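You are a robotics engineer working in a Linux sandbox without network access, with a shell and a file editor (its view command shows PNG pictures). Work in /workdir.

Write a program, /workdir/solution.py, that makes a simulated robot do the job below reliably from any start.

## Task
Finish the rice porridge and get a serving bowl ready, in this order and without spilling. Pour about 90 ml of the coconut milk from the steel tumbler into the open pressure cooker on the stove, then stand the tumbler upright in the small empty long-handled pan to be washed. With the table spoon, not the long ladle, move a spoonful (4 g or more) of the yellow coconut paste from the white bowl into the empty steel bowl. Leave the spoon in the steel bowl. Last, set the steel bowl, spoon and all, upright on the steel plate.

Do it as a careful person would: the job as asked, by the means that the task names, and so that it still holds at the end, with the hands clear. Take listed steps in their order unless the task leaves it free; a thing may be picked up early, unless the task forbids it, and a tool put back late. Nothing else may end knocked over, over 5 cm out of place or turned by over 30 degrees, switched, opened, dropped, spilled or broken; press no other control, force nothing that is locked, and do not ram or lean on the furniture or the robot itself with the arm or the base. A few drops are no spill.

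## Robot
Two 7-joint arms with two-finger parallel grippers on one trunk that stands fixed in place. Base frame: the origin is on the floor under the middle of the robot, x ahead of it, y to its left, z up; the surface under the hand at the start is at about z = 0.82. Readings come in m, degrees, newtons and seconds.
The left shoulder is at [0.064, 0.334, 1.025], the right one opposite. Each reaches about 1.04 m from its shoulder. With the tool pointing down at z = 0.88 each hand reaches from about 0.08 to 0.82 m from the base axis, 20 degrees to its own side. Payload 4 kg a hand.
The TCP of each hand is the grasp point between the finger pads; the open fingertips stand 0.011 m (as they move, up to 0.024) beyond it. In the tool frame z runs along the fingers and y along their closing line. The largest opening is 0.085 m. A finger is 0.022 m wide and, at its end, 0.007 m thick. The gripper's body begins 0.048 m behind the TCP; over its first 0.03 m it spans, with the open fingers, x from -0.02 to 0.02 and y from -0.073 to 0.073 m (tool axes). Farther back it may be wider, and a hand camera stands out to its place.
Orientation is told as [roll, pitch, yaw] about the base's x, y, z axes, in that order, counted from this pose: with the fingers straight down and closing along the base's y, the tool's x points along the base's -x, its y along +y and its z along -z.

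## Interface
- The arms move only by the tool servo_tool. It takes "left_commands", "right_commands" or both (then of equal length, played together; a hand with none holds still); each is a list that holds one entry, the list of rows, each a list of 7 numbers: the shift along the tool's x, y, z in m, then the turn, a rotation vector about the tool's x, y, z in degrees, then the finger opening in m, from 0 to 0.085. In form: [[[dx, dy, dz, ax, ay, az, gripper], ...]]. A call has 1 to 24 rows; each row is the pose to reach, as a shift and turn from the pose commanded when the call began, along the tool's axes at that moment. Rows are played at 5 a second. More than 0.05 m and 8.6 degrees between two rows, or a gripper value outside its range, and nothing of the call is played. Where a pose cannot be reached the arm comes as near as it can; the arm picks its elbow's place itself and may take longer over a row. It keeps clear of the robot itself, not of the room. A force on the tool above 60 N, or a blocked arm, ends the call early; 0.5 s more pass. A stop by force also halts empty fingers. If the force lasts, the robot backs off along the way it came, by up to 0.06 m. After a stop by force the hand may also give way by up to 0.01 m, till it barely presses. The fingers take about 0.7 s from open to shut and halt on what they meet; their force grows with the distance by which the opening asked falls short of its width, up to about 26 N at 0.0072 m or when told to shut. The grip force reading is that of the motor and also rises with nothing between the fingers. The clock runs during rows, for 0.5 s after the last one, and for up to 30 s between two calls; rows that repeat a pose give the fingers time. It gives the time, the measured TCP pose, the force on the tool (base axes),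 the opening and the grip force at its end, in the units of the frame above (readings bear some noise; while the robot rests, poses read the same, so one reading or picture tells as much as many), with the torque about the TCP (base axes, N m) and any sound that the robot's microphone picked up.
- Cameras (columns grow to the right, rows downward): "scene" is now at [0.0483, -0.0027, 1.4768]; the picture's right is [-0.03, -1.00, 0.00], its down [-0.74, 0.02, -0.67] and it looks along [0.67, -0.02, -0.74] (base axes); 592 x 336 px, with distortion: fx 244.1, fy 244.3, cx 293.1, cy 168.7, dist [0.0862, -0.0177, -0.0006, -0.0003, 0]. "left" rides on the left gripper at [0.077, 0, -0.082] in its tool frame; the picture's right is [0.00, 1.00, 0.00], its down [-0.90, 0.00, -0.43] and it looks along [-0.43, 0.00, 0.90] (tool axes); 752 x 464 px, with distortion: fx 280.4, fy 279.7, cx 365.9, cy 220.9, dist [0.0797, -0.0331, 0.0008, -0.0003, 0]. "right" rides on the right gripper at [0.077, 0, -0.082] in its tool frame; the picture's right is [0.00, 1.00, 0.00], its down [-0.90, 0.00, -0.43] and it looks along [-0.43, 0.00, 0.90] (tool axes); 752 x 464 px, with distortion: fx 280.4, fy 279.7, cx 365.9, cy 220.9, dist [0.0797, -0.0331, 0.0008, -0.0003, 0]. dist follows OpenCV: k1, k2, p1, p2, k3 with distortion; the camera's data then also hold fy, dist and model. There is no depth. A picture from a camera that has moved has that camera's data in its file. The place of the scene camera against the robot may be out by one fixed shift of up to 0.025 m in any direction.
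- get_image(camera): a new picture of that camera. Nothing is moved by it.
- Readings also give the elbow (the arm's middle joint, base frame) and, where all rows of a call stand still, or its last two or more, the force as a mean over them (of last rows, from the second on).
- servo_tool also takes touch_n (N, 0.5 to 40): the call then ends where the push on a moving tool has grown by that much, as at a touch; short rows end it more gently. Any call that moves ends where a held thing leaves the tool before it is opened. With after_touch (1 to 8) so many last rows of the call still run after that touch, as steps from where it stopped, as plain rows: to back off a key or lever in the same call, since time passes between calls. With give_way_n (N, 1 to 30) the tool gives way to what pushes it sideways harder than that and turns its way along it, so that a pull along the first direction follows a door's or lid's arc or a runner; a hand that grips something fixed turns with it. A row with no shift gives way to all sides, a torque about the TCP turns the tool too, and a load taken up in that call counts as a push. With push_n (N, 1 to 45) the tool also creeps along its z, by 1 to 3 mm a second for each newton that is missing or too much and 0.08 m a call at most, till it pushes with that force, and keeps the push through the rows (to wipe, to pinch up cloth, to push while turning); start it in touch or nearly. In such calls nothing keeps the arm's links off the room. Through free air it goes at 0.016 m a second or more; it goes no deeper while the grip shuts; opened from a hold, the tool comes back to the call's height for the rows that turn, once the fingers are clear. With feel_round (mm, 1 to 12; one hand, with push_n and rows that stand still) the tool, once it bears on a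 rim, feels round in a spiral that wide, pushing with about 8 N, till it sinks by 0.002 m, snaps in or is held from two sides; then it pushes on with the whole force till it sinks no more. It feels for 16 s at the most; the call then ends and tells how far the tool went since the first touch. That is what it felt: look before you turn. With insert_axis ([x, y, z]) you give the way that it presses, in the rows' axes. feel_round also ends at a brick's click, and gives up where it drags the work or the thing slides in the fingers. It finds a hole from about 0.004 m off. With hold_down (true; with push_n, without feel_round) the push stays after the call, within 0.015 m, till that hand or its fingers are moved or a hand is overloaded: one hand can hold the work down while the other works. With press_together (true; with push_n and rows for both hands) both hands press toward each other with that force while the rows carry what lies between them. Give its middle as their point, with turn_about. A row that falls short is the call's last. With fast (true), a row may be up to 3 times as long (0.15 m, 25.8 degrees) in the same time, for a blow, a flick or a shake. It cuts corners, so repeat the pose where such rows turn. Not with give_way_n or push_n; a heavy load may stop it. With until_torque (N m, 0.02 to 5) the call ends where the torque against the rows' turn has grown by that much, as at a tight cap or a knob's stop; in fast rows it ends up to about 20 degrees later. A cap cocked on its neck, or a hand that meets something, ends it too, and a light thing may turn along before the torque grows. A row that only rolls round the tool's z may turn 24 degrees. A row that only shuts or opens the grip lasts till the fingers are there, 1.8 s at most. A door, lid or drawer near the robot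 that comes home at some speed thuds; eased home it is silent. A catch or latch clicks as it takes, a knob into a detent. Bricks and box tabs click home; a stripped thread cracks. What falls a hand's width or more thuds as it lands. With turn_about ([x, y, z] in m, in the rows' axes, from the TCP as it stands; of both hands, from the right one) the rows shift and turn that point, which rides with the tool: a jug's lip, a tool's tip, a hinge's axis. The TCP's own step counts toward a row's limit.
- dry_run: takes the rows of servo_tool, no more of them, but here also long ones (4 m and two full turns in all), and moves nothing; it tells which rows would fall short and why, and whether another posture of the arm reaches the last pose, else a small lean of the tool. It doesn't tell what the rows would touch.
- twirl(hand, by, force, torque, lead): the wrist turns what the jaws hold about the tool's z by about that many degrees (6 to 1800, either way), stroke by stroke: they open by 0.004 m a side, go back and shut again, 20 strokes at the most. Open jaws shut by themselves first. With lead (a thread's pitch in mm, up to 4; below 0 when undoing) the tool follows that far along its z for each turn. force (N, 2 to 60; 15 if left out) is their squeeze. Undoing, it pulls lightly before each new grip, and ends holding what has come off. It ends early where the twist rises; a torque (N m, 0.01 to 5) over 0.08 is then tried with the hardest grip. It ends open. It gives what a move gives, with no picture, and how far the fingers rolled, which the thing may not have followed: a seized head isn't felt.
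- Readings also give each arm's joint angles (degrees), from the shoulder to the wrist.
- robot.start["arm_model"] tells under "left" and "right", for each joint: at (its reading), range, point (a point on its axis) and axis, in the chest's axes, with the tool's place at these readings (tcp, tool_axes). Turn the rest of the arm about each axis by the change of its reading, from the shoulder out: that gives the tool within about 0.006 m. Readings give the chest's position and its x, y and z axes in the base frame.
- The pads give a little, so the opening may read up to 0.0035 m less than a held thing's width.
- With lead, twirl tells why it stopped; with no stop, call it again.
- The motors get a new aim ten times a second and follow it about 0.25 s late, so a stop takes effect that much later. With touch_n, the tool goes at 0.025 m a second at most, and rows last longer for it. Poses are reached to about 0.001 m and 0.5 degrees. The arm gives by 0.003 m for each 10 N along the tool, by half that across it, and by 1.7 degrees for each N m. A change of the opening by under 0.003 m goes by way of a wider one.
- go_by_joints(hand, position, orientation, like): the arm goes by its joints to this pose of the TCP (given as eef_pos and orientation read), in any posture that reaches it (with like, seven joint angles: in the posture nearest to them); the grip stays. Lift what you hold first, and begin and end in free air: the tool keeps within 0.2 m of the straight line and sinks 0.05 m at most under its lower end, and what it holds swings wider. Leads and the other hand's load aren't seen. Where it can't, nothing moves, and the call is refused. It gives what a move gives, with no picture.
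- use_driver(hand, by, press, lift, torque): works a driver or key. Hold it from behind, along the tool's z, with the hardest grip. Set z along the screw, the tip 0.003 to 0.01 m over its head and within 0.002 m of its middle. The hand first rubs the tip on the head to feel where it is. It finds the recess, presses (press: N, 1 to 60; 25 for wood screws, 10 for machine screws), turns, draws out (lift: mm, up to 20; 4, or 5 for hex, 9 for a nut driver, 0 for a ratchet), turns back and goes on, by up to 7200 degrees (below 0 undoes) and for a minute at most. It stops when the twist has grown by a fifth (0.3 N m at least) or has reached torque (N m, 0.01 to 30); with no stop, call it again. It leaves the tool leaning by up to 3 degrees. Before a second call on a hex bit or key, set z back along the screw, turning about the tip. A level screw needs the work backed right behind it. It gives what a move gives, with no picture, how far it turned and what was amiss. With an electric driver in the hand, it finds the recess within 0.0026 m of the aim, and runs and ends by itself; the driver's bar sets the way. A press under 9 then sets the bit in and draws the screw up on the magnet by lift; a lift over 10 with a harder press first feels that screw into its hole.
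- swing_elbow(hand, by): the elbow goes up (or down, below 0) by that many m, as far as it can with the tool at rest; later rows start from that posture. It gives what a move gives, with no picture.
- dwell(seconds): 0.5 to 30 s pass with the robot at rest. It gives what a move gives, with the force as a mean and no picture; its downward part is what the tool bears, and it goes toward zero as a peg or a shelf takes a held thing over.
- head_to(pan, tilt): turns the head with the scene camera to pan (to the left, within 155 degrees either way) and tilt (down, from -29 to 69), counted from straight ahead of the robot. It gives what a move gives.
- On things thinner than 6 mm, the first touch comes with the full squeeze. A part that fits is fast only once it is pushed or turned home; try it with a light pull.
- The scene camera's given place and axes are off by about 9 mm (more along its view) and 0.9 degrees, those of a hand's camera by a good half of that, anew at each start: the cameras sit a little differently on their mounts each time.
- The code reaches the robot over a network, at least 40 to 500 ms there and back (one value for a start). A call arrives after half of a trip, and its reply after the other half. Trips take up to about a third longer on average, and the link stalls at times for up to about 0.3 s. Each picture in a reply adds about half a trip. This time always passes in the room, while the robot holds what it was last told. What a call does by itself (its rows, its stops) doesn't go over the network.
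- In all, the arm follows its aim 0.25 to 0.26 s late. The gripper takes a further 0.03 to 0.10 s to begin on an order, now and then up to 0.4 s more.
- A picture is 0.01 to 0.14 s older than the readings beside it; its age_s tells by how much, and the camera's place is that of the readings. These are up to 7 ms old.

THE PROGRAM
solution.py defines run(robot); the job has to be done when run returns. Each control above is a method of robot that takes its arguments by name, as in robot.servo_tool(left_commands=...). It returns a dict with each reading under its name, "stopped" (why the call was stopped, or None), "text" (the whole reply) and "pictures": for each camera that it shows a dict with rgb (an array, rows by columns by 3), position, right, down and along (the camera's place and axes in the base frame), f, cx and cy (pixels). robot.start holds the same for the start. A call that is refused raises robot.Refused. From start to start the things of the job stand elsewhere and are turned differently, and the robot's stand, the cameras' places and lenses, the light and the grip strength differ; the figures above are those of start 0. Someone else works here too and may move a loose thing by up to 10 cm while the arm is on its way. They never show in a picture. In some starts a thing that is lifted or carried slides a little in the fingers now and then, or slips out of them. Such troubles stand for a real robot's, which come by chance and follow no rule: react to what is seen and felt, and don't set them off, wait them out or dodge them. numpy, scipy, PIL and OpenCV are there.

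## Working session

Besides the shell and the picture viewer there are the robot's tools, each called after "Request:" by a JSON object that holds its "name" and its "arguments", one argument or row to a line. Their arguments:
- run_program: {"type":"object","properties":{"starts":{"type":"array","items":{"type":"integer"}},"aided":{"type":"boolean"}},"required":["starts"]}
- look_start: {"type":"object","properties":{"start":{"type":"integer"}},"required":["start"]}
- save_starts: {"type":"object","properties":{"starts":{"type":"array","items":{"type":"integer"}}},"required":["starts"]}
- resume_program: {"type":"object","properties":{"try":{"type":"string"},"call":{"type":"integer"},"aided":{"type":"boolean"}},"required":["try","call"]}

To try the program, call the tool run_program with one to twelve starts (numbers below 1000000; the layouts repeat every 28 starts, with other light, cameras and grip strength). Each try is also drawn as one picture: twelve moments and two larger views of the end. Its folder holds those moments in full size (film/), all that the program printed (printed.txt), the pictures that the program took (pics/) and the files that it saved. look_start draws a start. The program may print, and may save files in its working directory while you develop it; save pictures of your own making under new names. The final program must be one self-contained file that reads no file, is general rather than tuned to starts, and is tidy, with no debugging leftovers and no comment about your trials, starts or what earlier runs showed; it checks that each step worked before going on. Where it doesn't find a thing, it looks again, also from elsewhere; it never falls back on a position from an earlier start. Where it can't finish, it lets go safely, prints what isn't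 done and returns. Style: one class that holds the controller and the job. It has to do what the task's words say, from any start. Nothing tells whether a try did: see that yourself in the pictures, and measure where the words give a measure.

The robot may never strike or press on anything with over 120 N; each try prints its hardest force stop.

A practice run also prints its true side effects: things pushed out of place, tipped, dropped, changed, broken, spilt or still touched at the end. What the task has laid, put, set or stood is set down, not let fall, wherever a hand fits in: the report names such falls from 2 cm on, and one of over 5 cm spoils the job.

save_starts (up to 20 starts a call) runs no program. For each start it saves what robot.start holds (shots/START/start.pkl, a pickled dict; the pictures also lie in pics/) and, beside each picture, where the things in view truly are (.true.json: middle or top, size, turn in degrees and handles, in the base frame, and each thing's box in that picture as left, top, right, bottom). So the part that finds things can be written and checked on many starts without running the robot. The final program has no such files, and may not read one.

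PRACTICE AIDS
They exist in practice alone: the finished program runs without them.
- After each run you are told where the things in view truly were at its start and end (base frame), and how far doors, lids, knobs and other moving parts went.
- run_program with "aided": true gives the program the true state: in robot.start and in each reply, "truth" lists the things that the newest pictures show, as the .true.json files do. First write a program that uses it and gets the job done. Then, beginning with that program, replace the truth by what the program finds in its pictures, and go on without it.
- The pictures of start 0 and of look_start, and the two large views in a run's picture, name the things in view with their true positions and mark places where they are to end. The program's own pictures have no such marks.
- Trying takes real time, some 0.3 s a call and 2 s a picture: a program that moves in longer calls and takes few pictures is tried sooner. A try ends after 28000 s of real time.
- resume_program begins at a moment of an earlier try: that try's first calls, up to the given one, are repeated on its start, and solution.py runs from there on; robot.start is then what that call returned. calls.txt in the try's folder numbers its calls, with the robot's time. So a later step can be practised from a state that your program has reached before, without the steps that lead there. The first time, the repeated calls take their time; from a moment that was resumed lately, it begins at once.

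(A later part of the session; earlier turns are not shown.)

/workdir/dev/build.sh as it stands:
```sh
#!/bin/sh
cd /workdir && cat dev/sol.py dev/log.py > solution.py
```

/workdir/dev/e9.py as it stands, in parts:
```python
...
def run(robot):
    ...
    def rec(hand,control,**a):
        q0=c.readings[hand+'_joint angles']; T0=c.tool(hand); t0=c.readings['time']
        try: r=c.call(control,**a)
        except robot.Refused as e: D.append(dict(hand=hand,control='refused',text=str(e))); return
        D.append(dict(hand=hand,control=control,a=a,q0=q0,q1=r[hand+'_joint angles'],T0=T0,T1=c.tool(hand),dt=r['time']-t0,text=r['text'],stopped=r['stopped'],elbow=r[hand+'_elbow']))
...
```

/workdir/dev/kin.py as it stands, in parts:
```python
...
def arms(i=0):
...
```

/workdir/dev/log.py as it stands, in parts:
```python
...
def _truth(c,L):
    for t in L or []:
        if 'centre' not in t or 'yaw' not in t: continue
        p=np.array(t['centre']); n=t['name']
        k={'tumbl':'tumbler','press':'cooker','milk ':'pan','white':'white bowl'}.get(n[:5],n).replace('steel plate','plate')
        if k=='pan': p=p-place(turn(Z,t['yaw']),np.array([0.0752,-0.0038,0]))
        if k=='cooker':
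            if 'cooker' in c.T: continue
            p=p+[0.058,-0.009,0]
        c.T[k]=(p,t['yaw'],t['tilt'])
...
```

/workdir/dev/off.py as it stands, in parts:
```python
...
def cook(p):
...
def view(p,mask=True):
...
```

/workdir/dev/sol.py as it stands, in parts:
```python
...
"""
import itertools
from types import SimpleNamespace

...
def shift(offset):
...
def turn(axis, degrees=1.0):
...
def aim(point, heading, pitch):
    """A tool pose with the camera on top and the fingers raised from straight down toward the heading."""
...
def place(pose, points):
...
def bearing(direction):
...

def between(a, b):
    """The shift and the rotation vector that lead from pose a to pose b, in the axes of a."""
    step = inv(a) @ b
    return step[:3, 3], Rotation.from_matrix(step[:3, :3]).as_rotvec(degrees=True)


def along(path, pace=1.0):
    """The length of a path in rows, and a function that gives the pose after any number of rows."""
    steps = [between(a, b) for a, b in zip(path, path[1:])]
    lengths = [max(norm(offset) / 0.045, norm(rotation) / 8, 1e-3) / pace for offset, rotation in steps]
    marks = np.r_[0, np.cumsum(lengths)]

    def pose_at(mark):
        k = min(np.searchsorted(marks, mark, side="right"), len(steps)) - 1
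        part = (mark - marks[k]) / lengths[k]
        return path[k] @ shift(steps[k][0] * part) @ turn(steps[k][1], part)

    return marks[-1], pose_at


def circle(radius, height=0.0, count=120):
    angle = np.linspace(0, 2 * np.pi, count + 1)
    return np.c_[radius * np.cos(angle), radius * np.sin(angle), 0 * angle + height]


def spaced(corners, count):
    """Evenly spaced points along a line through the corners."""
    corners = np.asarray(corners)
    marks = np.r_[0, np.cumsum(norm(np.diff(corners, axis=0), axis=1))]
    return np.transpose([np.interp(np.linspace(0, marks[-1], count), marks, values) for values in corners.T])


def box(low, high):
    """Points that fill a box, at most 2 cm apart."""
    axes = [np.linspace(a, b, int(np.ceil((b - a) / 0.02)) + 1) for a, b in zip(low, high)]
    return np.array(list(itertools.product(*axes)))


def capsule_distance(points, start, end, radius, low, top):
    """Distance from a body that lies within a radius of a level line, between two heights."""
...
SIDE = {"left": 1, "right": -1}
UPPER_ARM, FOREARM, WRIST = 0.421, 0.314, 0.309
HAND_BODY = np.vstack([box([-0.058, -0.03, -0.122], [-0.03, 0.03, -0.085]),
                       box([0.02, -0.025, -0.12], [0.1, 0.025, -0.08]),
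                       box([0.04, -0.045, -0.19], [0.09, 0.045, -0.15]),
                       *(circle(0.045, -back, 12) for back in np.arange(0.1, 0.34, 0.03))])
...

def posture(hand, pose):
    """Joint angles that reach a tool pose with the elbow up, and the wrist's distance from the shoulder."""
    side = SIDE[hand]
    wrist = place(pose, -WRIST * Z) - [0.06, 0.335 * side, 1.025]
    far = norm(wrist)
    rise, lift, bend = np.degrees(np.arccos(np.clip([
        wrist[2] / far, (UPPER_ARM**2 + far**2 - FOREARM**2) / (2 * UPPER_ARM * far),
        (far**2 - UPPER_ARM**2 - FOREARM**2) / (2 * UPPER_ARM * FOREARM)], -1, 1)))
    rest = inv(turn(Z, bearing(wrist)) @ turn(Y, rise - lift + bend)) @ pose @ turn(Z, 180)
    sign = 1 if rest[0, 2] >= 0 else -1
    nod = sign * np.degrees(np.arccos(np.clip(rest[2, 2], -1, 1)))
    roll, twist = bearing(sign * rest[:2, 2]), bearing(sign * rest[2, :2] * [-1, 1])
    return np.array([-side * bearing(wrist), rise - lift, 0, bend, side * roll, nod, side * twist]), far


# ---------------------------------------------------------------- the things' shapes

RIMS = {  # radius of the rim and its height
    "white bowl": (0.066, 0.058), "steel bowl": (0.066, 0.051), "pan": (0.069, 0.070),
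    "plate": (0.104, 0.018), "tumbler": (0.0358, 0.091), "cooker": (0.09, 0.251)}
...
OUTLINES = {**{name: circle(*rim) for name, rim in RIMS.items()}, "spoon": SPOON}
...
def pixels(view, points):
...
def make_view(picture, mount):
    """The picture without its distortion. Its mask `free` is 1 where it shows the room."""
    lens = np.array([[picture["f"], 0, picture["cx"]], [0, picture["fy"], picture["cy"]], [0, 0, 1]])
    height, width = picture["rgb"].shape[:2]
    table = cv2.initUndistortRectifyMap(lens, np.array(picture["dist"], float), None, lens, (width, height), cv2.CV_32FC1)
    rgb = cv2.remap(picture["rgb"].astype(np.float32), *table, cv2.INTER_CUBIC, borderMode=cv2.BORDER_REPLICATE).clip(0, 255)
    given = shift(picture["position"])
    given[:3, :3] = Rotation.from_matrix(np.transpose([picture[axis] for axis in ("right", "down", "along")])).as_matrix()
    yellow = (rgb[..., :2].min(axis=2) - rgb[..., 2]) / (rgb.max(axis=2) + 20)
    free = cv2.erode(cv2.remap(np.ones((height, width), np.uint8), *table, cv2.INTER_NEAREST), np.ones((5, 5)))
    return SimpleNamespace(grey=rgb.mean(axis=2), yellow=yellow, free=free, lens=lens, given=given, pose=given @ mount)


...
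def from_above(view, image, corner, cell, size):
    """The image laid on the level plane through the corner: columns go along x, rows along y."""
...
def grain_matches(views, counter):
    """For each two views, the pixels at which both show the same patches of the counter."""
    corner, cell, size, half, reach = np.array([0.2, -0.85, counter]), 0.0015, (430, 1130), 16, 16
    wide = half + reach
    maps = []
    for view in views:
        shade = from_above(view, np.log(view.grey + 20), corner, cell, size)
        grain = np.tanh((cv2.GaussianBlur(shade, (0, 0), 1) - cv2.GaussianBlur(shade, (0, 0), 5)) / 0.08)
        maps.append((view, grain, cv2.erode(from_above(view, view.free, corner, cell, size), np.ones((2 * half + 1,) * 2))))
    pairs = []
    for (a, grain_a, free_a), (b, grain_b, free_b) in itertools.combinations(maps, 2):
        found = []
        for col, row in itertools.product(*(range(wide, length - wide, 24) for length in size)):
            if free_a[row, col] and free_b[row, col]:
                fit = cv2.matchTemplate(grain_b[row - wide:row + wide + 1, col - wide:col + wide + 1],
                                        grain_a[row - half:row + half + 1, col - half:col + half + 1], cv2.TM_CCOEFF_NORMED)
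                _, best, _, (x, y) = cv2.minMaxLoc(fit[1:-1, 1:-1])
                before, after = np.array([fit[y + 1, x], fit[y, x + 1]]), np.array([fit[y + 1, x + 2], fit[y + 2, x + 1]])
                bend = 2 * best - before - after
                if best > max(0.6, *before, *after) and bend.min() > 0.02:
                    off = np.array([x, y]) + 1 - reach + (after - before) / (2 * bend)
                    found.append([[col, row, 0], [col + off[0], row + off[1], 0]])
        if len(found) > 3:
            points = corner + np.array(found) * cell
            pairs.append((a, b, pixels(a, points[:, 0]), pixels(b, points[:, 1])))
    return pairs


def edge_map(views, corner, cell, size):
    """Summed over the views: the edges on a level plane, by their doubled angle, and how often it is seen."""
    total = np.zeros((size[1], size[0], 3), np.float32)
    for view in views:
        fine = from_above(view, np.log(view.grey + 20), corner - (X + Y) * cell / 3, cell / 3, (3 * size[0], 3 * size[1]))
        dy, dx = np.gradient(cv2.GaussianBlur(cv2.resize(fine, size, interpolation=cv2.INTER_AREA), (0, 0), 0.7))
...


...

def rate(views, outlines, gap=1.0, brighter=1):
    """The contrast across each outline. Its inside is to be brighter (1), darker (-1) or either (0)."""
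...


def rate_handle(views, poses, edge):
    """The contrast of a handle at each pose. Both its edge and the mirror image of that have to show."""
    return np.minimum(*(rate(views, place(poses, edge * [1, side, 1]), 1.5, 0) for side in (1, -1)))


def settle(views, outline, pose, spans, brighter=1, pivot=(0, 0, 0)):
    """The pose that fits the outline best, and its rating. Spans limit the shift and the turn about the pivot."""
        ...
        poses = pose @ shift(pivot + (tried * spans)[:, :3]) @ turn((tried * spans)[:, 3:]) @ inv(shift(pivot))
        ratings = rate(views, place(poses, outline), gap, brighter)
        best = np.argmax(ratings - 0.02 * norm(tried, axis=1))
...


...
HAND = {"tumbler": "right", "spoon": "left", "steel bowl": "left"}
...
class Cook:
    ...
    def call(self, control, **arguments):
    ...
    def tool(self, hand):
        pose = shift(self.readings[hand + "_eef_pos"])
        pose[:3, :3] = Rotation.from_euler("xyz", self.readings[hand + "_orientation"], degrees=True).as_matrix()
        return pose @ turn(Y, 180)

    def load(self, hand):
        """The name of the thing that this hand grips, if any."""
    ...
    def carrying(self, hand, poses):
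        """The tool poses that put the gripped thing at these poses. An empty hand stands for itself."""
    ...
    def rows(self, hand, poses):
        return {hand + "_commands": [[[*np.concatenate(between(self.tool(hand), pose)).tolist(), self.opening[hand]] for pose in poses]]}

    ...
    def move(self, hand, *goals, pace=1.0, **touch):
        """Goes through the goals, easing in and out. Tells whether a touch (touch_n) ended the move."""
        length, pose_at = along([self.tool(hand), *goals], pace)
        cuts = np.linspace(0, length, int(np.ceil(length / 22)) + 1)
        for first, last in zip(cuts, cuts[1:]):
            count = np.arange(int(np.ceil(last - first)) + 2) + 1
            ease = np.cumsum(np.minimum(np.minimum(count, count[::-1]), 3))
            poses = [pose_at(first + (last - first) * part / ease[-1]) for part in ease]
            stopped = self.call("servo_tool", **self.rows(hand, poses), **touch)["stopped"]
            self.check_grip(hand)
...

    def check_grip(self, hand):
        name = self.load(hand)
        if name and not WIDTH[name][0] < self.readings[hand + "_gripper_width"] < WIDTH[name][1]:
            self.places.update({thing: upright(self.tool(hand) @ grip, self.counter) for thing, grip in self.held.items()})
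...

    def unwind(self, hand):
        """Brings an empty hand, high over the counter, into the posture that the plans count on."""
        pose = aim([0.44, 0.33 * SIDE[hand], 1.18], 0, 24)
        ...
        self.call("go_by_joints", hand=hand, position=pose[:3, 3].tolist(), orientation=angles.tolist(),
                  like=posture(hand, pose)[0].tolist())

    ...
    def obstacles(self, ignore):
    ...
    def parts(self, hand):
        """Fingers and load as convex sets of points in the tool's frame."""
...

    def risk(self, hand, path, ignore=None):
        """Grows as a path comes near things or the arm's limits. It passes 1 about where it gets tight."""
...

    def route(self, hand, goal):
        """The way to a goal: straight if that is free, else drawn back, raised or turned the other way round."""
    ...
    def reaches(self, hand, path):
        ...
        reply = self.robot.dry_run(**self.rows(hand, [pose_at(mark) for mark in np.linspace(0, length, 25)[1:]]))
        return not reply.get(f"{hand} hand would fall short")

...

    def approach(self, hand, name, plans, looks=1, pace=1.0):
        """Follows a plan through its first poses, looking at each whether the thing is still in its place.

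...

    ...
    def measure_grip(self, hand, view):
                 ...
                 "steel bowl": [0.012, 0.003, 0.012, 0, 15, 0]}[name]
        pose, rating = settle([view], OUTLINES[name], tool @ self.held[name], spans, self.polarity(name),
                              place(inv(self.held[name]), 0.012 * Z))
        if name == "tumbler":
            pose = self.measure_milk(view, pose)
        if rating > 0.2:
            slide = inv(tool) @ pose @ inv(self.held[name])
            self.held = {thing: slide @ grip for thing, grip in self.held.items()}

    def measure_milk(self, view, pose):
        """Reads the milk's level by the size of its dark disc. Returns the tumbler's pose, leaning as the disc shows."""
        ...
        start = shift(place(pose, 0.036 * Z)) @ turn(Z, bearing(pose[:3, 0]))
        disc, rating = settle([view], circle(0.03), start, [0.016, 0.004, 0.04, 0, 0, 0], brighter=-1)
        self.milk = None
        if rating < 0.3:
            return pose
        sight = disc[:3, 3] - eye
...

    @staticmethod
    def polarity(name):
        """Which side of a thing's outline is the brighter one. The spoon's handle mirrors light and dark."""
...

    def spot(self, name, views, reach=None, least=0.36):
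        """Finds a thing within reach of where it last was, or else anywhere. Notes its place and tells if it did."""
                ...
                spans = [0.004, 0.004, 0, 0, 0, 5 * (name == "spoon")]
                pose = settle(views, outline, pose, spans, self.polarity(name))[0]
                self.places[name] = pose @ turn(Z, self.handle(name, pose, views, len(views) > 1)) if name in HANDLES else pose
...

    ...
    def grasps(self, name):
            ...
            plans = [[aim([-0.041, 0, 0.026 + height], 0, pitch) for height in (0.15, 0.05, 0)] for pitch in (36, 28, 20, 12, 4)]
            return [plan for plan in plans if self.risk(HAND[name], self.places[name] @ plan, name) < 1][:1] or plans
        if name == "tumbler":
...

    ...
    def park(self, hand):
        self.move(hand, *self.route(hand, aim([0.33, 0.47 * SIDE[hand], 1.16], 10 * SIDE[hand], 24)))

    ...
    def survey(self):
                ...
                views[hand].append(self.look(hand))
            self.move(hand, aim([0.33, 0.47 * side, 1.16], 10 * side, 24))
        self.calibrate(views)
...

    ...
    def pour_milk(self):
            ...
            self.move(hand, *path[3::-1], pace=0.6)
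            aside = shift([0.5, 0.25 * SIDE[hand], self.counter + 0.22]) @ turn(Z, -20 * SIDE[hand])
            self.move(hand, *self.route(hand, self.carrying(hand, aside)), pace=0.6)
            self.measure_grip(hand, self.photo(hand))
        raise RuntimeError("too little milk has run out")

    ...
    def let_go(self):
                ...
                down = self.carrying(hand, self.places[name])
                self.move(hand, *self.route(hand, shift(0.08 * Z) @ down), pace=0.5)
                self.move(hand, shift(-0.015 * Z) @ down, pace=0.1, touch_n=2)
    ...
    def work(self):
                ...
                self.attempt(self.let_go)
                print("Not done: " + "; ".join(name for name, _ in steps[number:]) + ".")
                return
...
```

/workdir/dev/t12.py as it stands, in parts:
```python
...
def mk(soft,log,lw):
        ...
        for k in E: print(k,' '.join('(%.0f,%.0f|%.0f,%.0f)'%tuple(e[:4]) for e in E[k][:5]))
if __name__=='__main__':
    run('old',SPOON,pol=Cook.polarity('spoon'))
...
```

```bash
cd /workdir && cat > dev/t13.py <<'E'
from off import *
import pickle,glob
from t12 import mk
np.set_printoptions(precision=1,suppress=True)
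S={'tumbler':[],'steel bowl':[]}
for f in sorted(glob.glob('runs/01[012]*/pics.pkl')):
    for k,p in enumerate(pickle.load(open(f,'rb'))):
        n=next(iter(p['held']),None)
        if n in S:
            p['pic']['rgb']=cv2.imdecode(p['pic']['rgb'],1); p['v']=view(p,False); p['run']=f.split('/')[1]; p['k']=k; S[n].append(p)
old=sol.rate
def tum(name,outline,r1,r2):
    E=[]
    for p in S['tumbler']:
        g=p['held']['tumbler']; sol.rate=r1
        pose,r=settle([p['v']],outline,p['tool']@g,[0.012,0.003,0.015,0,0,0],1)
        c=cook(p); sol.rate=r2; pose=c.measure_milk(p['v'],pose)
        E.append([*(place(pose,0.046*Z)-p['T']['tumbler'][0])*1000,r*100,c.milk or 0])
    E=np.array(E); m=E[:,4]; m=m[[p['run']!='012_start12' for p in S['tumbler']]]
    print(name,'err',E[:,:3].mean(0),E[:,:3].std(0),'rating',E[:,3].min().round(),'full',np.percentile(m[m>100],[0,10,50,90,100]),'after',np.percentile(m[m<100],[0,10,50,90,100]),flush=True)
def bowl(name,r1,spans=[0.012,0.003,0.012,0,15,0]):
    E=[]
    for p in S['steel bowl']:
        g=p['held']['steel bowl']; sol.rate=r1
        pose,r=settle([p['v']],OUTLINES['steel bowl'],p['tool']@g,spans,1,place(inv(g),0.012*Z))
        E.append([*(place(pose,0.025*Z)-p['T']['steel bowl'][0])*1000,r*100,np.degrees(np.arccos(pose[2,2])),p['T']['steel bowl'][2]])
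    E=np.array(E); print(name,'max err',abs(E[:,:3]).max(0),'std',E[:,:3].std(0),'rating',E[:,3].min().round(),'tilt',E[:,4].round(),E[:,5],flush=True)
new=mk(20,1,1)
tum('old',OUTLINES['tumbler'],old,old)
tum('new',OUTLINES['tumbler'],new,new)
for r in (0.0335,0.034): tum('double %.4f'%r,np.vstack([OUTLINES['tumbler'],circle(r,0.091)]),new,new)
bowl('old',old); bowl('new',new)
E
time python3 dev/t13.py
```

```text
old err [-0.6 -0.9 -1.2] [0.8 0.9 1.3] rating 53.0 full [147.4 147.7 150.5 157.  159.2] after [54.6 56.4 59.9 65.4 66.7]
new err [-0.5 -0.9 -0.6] [0.7 0.9 0.5] rating 37.0 full [145.4 147.4 148.9 150.5 152.8] after [51.3 55.3 59.6 65.4 66.6]
double 0.0335 err [-0.5 -0.8 -0.4] [0.7 0.8 0.5] rating 28.0 full [145.1 146.5 149.  150.6 150.8] after [52.9 54.7 59.4 64.9 66.7]
double 0.0340 err [-0.4 -0.9 -1. ] [0.7 0.9 0.6] rating 27.0 full [145.4 147.5 150.4 151.  153.1] after [52.9 56.1 60.8 65.1 66.7]
old max err [ 7.   3.9 10.7] std [2.1 1.3 2.3] rating 21.0 tilt [ 1.  2.  1.  0.  1.  1.  1.  1.  1. 14.  2.  1.  0.  0.  0.  1.  1.  1.  0.  1.  1.  1.  1.  1.] [1. 1. 1. 2. 2. 2. 2. 2. 0. 2. 2. 3. 1. 1. 0. 0. 1. 1. 1. 0. 1. 1. 2. 2.]
new max err [2.5 1.7 1.7] std [1.2 0.9 0.9] rating 22.0 tilt [1. 1. 2. 0. 2. 1. 1. 1. 1. 2. 1. 0. 2. 0. 0. 0. 1. 1. 2. 1. 1. 0. 1. 1.] [1. 1. 1. 2. 2. 2. 2. 2. 0. 2. 2. 3. 1. 1. 0. 0. 1. 1. 1. 0. 1. 1. 2. 2.]
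real	2m36.772s
user	2m28.097s
sys	0m16.364s
```

```bash
cd /workdir && cp dev/sol.py dev/sol_v1.py && python3 - <<'E'
s=open('dev/sol.py').read()
def rep(a,b):
    global s
    assert s.count(a)==1,(s.count(a),a)
    s=s.replace(a,b)
def swap(start,end,new):
    global s
    assert s.count(start)==1,(s.count(start),start)
    i=s.index(start); j=s.index(end,i); s=s[:i]+new+s[j:]
rep("import itertools\n","import heapq\nimport itertools\n")
swap("def between(a, b):","def circle(",'''def between(a, b):
    """The shift and the rotation vector that lead from pose a to pose b, in the axes of a."""
    step = inv(a) @ b
    return step[..., :3, 3], Rotation.from_matrix(step[..., :3, :3]).as_rotvec(degrees=True)


def along(path, pace=1.0):
    """The length of a path in rows, and a function that gives the poses at any fractions of that length."""
    path = np.array(path)
    offsets, rotations = between(path[:-1], path[1:])
    lengths = np.maximum(norm(offsets, axis=1) / 0.045, norm(rotations, axis=1) / 8) + 1e-6
    marks = np.r_[0, np.cumsum(lengths)] / lengths.sum()

    def poses_at(fractions):
        steps = np.interp(fractions, marks, np.arange(len(path)))
        k = np.minimum(steps.astype(int), len(lengths) - 1)
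        part = (steps - k)[:, None]
        return path[k] @ shift(offsets[k] * part) @ turn(rotations[k], part)

    return lengths.sum() / pace, poses_at


def ways(start, goal):
    """Ways up, across and down to a goal: at several heights, drawn back or not, turning either way round."""
    lowest = max(start[2, 3], goal[2, 3])
    heights = {max(lowest, height) for height in (0, 0.98, 1.06, 1.2)}
    for out, back, height, round_about in itertools.product((0, 0.12), (0, 0.12), heights, (0, 180)):
        ends = [shift(-pull * X) @ pose for pull, pose in ((out, start), (back, goal))]
        tops = [shift((height - pose[2, 3]) * Z) @ pose for pose in ends]
        offset, rotation = between(*tops)
        if not round_about or norm(rotation) > 120:
            middle = tops[0] @ shift(offset / 2) @ turn(rotation / 2)
            middle[:3, :3] = (turn(Z, round_about) @ middle)[:3, :3]
            yield [ends[0], tops[0], middle, tops[1], ends[1], goal]


''')
rep('''UPPER_ARM, FOREARM, WRIST = 0.421, 0.314, 0.309
''','''ELBOW_OUT = [75, 35, 62, 96, 0, 75, 10]  # joint angles that leave every joint room both ways
''')
swap("def posture(hand","# ---------------------------------------------------------------- the things' shapes",'''def follow(arm, angles, paths):
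    """How the joints move along paths (in the chest's frame), if they move as little as they can.

    Returns the joint angles and the places of the joints, for each path and each of its poses.
    """
    tool = shift(arm["tcp"])
    tool[:3, :3] = np.transpose(arm["tool_axes"])
    angles, track = np.tile(angles, (len(paths), 1)), []
    for goals in paths.swapaxes(0, 1):
        pose, points, axes = np.eye(4), [], []
        for point, axis, change in zip(np.array(arm["point"]), np.array(arm["axis"]), (angles - arm["at"]).T):
            pose = pose @ shift(point) @ turn(np.outer(change, axis)) @ shift(-point)
            points.append(pose[:, :3, :3] @ point + pose[:, :3, 3])
            axes.append(pose[:, :3, :3] @ axis)
        pose, points, axes = pose @ tool, np.stack(points, axis=1), np.stack(axes, axis=1)
        effect = np.dstack([np.cross(axes, pose[:, None, :3, 3] - points), 0.3 * axes])
        rotation = Rotation.from_matrix(goals[:, :3, :3] @ pose[:, :3, :3].swapaxes(1, 2)).as_rotvec()
        missing = np.c_[(goals - pose)[:, :3, 3], 0.3 * rotation][..., None]
        angles = angles + np.degrees(effect @ np.linalg.solve(effect.swapaxes(1, 2) @ effect + 2e-4 * np.eye(6), missing))[..., 0]
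        track.append((angles, points))
    return [np.stack(part, axis=1) for part in zip(*track)]


''')
# pictures
rep("return SimpleNamespace(grey=rgb.mean(axis=2), yellow","return SimpleNamespace(shade=np.log(rgb + 20), yellow")
rep("shade = from_above(view, np.log(view.grey + 20), corner, cell, size)","shade = from_above(view, view.shade.mean(axis=2), corner, cell, size)")
rep("fine = from_above(view, np.log(view.grey + 20),","fine = from_above(view, view.shade.mean(axis=2),")
swap("def rate(views","def rate_handle",'''def rate(views, outlines, gap=1.0):
    """For each outline, how much more the colour changes across it than along it."""
    edge = seen = 0
    for view in views:
        spots = pixels(view, outlines).astype(np.float32)
        step = np.diff(spots, axis=1)
        middle, forward = spots[:, :-1] + step / 2, gap * step / (norm(step, axis=2, keepdims=True) + 1e-6)
        shade = cv2.GaussianBlur(view.shade, (0, 0), 0.6 * gap)
        changes = []
        for offset in (forward[..., ::-1] * np.float32([1, -1]), forward):
            sides = [cv2.remap(shade, middle + side, None, cv2.INTER_LINEAR) for side in (offset, -offset)]
            change = np.maximum.reduce(cv2.split(cv2.absdiff(*sides)))
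            changes.append(change / (change + 0.2))
        free = cv2.remap(view.free, middle, None, cv2.INTER_NEAREST)
        edge += np.mean(free * (changes[0] - changes[1]), axis=1)
        seen += free.mean(axis=1)
    return edge / (seen + 0.1)


''')
rep("1.5, 0) for side in (1, -1)))","1.5) for side in (1, -1)))")
rep("def settle(views, outline, pose, spans, brighter=1, pivot=(0, 0, 0)):","def settle(views, outline, pose, spans, pivot=(0, 0, 0)):")
rep("place(poses, outline), gap, brighter)","place(poses, outline), gap)")
rep('''spans, self.polarity(name),
                              place(inv''','''spans, place(inv''')
rep(", brighter=-1)",")")
swap("    @staticmethod\n    def polarity","    def spot(","")
rep("pose, spans, self.polarity(name))[0]","pose, spans)[0]")
rep("if rating > 0.2:\n            slide","if rating > 0.15:\n            slide")
rep("if rating < 0.3:\n            return pose","if rating < 0.2:\n            return pose")
# moving
rep('''        length, pose_at = along([self.tool(hand), *goals], pace)
        cuts = np.linspace(0, length, int(np.ceil(length / 22)) + 1)
        for first, last in zip(cuts, cuts[1:]):
            count = np.arange(int(np.ceil(last - first)) + 2) + 1
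            ease = np.cumsum(np.minimum(np.minimum(count, count[::-1]), 3))
            poses = [pose_at(first + (last - first) * part / ease[-1]) for part in ease]
''','''        length, poses_at = along([self.tool(hand), *goals], pace)
        calls = int(np.ceil(length / 22))
        count = np.arange(np.ceil(length / calls) + 2) + 1
        ease = np.cumsum(np.minimum(np.minimum(count, count[::-1]), 3))
        for done in range(calls):
            poses = poses_at((done + ease / ease[-1]) / calls)
''')
rep('''        return {hand + "_commands": [[[*np.concatenate(between(self.tool(hand), pose)).tolist(), self.opening[hand]] for pose in poses]]}''',
'''        steps = np.hstack(between(self.tool(hand), poses)).tolist()
        return {hand + "_commands": [[[*step, self.opening[hand]] for step in steps]]}''')
rep("like=posture(hand, pose)[0].tolist())","like=ELBOW_OUT)")
rep('''into the posture that the plans count on."""''','''into a posture with room to move."""''')
swap("    def risk(self","    def approach(",'''    def nearness(self, hand, path, ignore):
        """Grows as hand and load come near other things along a path: about 1 at 1 cm, and 3 where they touch."""
        length, poses_at = along(path, 0.7)
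        points = place(poses_at(np.linspace(0, 1, int(length) + 2)), np.vstack([HAND_BODY, *itertools.chain(*self.parts(hand))]))
        clearance = np.min([capsule_distance(points, *obstacle).min(axis=1) for obstacle in self.obstacles(ignore)], axis=0)
        tight = np.maximum(0, (0.035 - clearance) / 0.03) ** 4
        return tight.sum() / 10 + tight.max()

    def strain(self, hand, paths):
        """For each path: grows with its length, near the joints' limits and with the elbow low, upright or inward."""
        arm, chest = self.robot.start["arm_model"][hand], self.readings["chest position"]
        lengths, poses = zip(*((length, poses_at(np.linspace(0, 1, 50))) for length, poses_at in map(along, paths)))
        angles, joints = follow(arm, self.readings[hand + "_joint angles"], inv(shift(chest)) @ np.array(poses))
        low, high = np.transpose(arm["range"])
        room, elbow = np.minimum(angles - low, high - angles), joints[:, :, 3]
        tight = np.maximum(0, np.dstack([(28 - room) / 20, (0.2 - elbow[..., 2]) / 0.15])) ** 4
        awkward = np.clip([(28 - angles[:, -1, 1]) / 40, (0.35 - SIDE[hand] * elbow[:, -1, 1]) / 0.4,
                           *(abs(angles[:, -1, ::2].T) - 90) / 100], 0, 1) ** 2
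        return 0.015 * np.array(lengths) + tight.max(axis=1).sum(axis=1) + awkward.sum(axis=0)

    def reaches(self, hand, path):
        poses = along(path)[1](np.linspace(0, 1, 25)[1:])
        return not self.robot.dry_run(**self.rows(hand, poses)).get(f"{hand} hand would fall short")

    def travel(self, hand, paths, pace=1.0, ignore=None):
        """Goes to the start of one of the paths: the one that is best reached and followed. Returns its number."""
        start = self.tool(hand)
        near = [self.nearness(hand, [path[0], *path], ignore) for path in paths]
        options = [(k, [start, *way]) for k, path in enumerate(paths) if near[k] < 3 for way in ways(start, path[0])]
        strains = self.strain(hand, [[*way, *paths[k]] for k, way in options]) if options else []
        queue = sorted((strain + near[k], False, k, number) for number, (strain, (k, _)) in enumerate(zip(strains, options)))
        refused = []
        while queue and len(refused) < 20:
            cost, weighed, k, number = heapq.heappop(queue)
            way = options[number][1]
            if not weighed:
                heapq.heappush(queue, (cost + 2 * self.nearness(hand, way, None), True, k, number))
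            elif refused.count(k) < 3:
                if self.reaches(hand, [*way, *paths[k]]):
                    self.move(hand, *way[1:], pace=pace)
                    return k
                refused.append(k)
        raise RuntimeError(f"there is no free way for the {hand} hand")

    def set_out(self, hand, name, plans, pace=1.0):
        """Goes to the start of one of the plans, which are paths in a thing's frame, and returns that plan."""
        paths = [self.carrying(hand, self.places[name] @ plan) for plan in plans]
        return np.array(plans[self.travel(hand, paths, pace, ignore=None if name == "cooker" else name)])

''')
rep("if self.risk(HAND[name], self.places[name] @ plan, name) < 1]","if self.nearness(HAND[name], self.places[name] @ plan, name) < 1.5]")
rep("self.move(hand, *self.route(hand, aim([0.33, 0.47 * SIDE[hand], 1.16], 10 * SIDE[hand], 24)))",
    "self.travel(hand, [[aim([0.36, 0.47 * SIDE[hand], 1.16], heading, 24)] for heading in (-40, 0, 40)])")
rep('''            aside = shift([0.5, 0.25 * SIDE[hand], self.counter + 0.22]) @ turn(Z, -20 * SIDE[hand])
            self.move(hand, *self.route(hand, self.carrying(hand, aside)), pace=0.6)
''','')
rep("self.move(hand, *self.route(hand, shift(0.08 * Z) @ down), pace=0.5)","self.travel(hand, [[shift(0.08 * Z) @ down]], 0.5)")
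rep("self.move(hand, aim([0.33, 0.47 * side, 1.16], 10 * side, 24))","self.move(hand, aim([0.36, 0.47 * side, 1.16], 0, 24))")
open('dev/sol.py','w').write(s)
E
cat > dev/ksim.py <<'E'
"""kinematic stand-in: python3 dev/ksim.py first last"""
import sys,pickle,time
from sol import *
import sol,kin
np.set_printoptions(precision=0,suppress=True,linewidth=200)
L=pickle.load(open('/workdir/out/layouts.pkl','rb'))
def layout(s):
    out={}
    for n,t in L[s].items():
        k={'tumbl':'tumbler','press':'cooker','milk ':'pan','white':'white bowl'}.get(n[:5],n).replace('steel plate','plate')
        if k not in OUTLINES: continue
        p=np.array([*t['centre'][:2],0.82]); yaw=t['yaw']
        if k=='pan': p=p-place(turn(Z,t['yaw']),np.array([0.0752,-0.0038,0]))
        if k=='cooker': p=p+[0.058,-0.009,0]; yaw=157
        out[k]=shift(p)@turn(Z,yaw if k in('pan','cooker','spoon') else 0)
    return out
BASE=[layout(s) for s in range(20)]
def foot(k,P):
    if k=='spoon': return [(place(P,x*X),0.02) for x in(-.085,-.04,0,.04,.075)]
    return [(P[:3,3],RIMS[k][0])]+([(place(P,x*X),0.02) for x in(.1,.15,.2)] if k=='pan' else [])
def rand(seed):
    if seed<20: return dict(BASE[seed])
    rng=np.random.default_rng(seed); ck=BASE[rng.integers(20)]['cooker']
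    while True:
        out={'cooker':ck}
        for k in BASE[0]:
            if k=='cooker': continue
            B=BASE[rng.integers(20)]; P=B[k].copy(); P[:2,3]+=(ck-B['cooker'])[:2,3]+rng.normal(0,0.03,2)
            out[k]=P@turn(Z,rng.uniform(0,360) if k in('pan','spoon') else 0)
        F=[(k,*f) for k in out if k!='cooker' for f in foot(k,out[k])]
        if all(ck[0,3]-0.63<p[0]-r+0.0 and p[0]+r<ck[0,3]-0.195 for _,p,r in F) and all(a==b or norm(p-q)>r+t+0.015 for a,p,r in F for b,q,t in F): return out
class Robot:
    Refused=KeyError
    def __init__(r,seed):
        r.A,r.start=kin.arms(seed%20); r.q={h:np.array(r.start[h+'_joint angles']) for h in SIDE}; r.w={h:.085 for h in SIDE}; r.low=9; r.q2=99; r.no=0; r.room=99; r.rng=np.random.default_rng(seed)
    def pose(r,h,q):
        p,R,P,_=r.A[h].fk(q); T=shift(p); T[:3,:3]=R; return T,P
    def reply(r):
        o={'stopped':None,'text':''}
        for h in SIDE:
            T,P=r.pose(h,r.q[h]); o.update({h+'_eef_pos':T[:3,3],h+'_orientation':Rotation.from_matrix((T@turn(Y,180))[:3,:3]).as_euler('xyz',degrees=True),h+'_joint angles':r.q[h].copy(),h+'_gripper_width':r.w[h],h+'_elbow':P[3]})
        return o
    def play(r,h,rows,real):
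        q=r.q[h]; T=r.pose(h,q)[0]; path=[T]+[T@shift(x[:3])@turn(x[3:6]) for x in rows]; n,at=along(path); worst=0
        for G in at(np.linspace(0,1,int(n*1.5)+2)[1:]):
            q,e=r.A[h].ik(G[:3,3],G[:3,:3],q,n=12); worst=max(worst,e)
            if real: r.low=min(r.low,r.pose(h,q)[1][3,2]); r.q2=min(r.q2,q[1]); r.room=min(r.room,(q-r.A[h].rng[:,0]).min(),(r.A[h].rng[:,1]-q).min())
        if real: r.q[h]=q
        return worst
    def servo_tool(r,touch_n=None,**a):
        (k,rows),=a.items(); h=k.split('_')[0]; r.play(h,rows[0],True); r.w[h]=rows[0][-1][6] or (0.066 if h=='right' else 0.008); return r.reply()
    def dry_run(r,**a):
        (k,rows),=a.items(); h=k.split('_')[0]; bad=r.play(h,rows[0],False)>0.003; r.no+=bad
        return {h+' hand would fall short':'x'} if bad else {}
    def dwell(r,seconds): return {}
    def go_by_joints(r,hand,position,orientation,like):
        R=Rotation.from_euler('xyz',orientation,degrees=True).as_matrix()@turn(Y,180)[:3,:3]
        r.q[hand]=r.A[hand].ik(np.array(position),R,like)[0]; return r.reply()
    def swing_elbow(r,hand,by):
        A=r.A[hand]; q=r.q[hand]; T,P=r.pose(hand,q); goal=P[3,2]+by
        for _ in range(200):
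            tp,_,P,Ax=A.fk(q); n=np.linalg.svd(np.vstack([np.cross(Ax,tp-P).T,Ax.T]))[2][-1]
            best=min((A.ik(T[:3,3],T[:3,:3],q+sg*2*n) for sg in(1,-1)),key=lambda x:abs(A.fk(x[0])[2][3,2]-goal)+10*x[1])[0]
            if abs(A.fk(best)[2][3,2]-goal)>abs(P[3,2]-goal)-3e-4: break
            q=best
        r.q[hand]=q; return r.reply()
class F(Cook):
    def photo(s,h): return sol.SimpleNamespace(pose=s.tool(h))
    def look(s,h): pass
    def calibrate(s,v): pass
    def spot(s,name,views,reach=None,least=0):
        if not reach: s.places[name]=s.truth[name]
        return True
    def spot_laid_spoon(s,*a): return True
    def check_grip(s,h): pass
    def measure_grip(s,h,v): s.milk=60 if s.tool('right')[0,3]>0.72 and s.tool('right')[2,3]>1.05 else 150
    def paste_in_bowl(s,v): return 8
    def touch_down(s,h,g,*a): s.move(h,g)
    def travel(s,hand,paths,pace=1.0,ignore=None):
        st=s.tool(hand); mv=s.move; W=[]
        s.move=lambda h,*g,**k:(W.extend(g),mv(h,*g,**k))
        try: k=super().travel(hand,paths,pace,ignore)
        finally: del s.move
        p=paths[k]; a,b=s.nearness(hand,[p[0],*p],ignore),s.nearness(hand,[st,*W],None); s.near=max(s.near,a,b)
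        s.out.append('%s%.0f/%.0f n%.1f/%.1f %s'%((ignore or '-')[:2],bearing(place(turn(Z,90),p[0][:3,1])),np.degrees(np.arcsin(p[0][2,0])),a,b,','.join('%.0f'%x for x in s.readings[hand+'_joint angles']))); return k
if __name__=='__main__':
  for seed in range(int(sys.argv[1]),int(sys.argv[2])):
    r=Robot(seed); c=F(r); c.truth=rand(seed); c.out=[]; c.near=0; msg=[]; sol.print=lambda *a:msg.extend(a); t=time.time()
    c.work(); msg=[m for m in msg if m[:3] not in('Pou','Mov','The')]
    print(seed,'elbow %.2f q2 %.0f room %.0f no %d near %.1f %.0fs'%(r.low,r.q2,r.room,r.no,c.near,time.time()-t),*msg[:2],'FAIL' if any('Not done' in m for m in msg) else '','#',' | '.join(c.out),flush=True)
E
export OMP_NUM_THREADS=1 OPENBLAS_NUM_THREADS=1; python3 dev/ksim.py 0 1 2>&1 | tail -5; python3 - <<'E'
import sys; sys.path.insert(0,'dev')
from ksim import *
r=Robot(0); c=F(r)
for h in SIDE: c.unwind(h); print(r.q[h],c.readings[h+'_elbow']*100)
print([k for k in r.start if 'chest' in k])
E
```

```text
0 elbow 1.25 q2 -57 room 15 no 0 near 0.7 10s  # tu-20/53 n0.0/0.0 41,32,-35,113,76,76,-138 | -57/53 n0.7/0.0 -15,55,-81,54,40,53,21 | pa-58/53 n0.1/0.0 29,32,-24,100,61,85,-136 | --0/24 n0.0/0.0 35,-25,44,102,13,72,8 | sp42/36 n0.0/0.0 -50,-45,-90,107,-10,68,-80 | wh-70/36 n0.0/0.0 28,20,46,123,-62,60,127 | st-50/36 n0.0/0.1 -23,25,52,122,-49,77,153 | st-50/36 n0.0/0.0 -23,24,51,122,-49,76,152 | st-50/10 n0.1/0.0 -4,38,57,76,-36,101,107 | pl-0/10 n0.0/0.0 23,11,-37,114,11,38,-68 | --40/24 n0.0/0.0 -14,-3,32,93,-22,88,86
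[ 79. -21.  52.  96.  27.  76. -27.] [  4.  48. 142.]
[ 79. -21.  52.  96.  27.  76. -27.] [  4. -48. 142.]
['chest position', 'chest axes']
```

```bash
cd /workdir && export OMP_NUM_THREADS=1 OPENBLAS_NUM_THREADS=1; python3 - <<'E'
import sys; sys.path.insert(0,'dev')
from ksim import *
r=Robot(0); c=F(r)
sol.ELBOW_OUT=[-70,35,-62,96,0,75,0]
c.unwind('left'); print(r.q['left'],c.readings['left_elbow']*100)
for k in range(5):
    c.call('swing_elbow',hand='left',by=-0.03); print(r.q['left'],c.readings['left_elbow']*100)
E
```

```text
[-79. -17. -54.  93. -24.  75.  25.] [  3.  21. 143.]
[-98. -27. -55.  93. -38.  84.  40.] [  8.  13. 140.]
[-108.  -35.  -51.   93.  -47.   93.   49.] [ 13.   9. 137.]
[-117.  -42.  -47.   93.  -54.  102.   57.] [ 18.   7. 134.]
[-124.  -47.  -42.   93.  -60.  111.   63.] [ 23.   7. 131.]
[-128.  -50.  -40.   93.  -62.  116.   65.] [ 26.   7. 129.]
```

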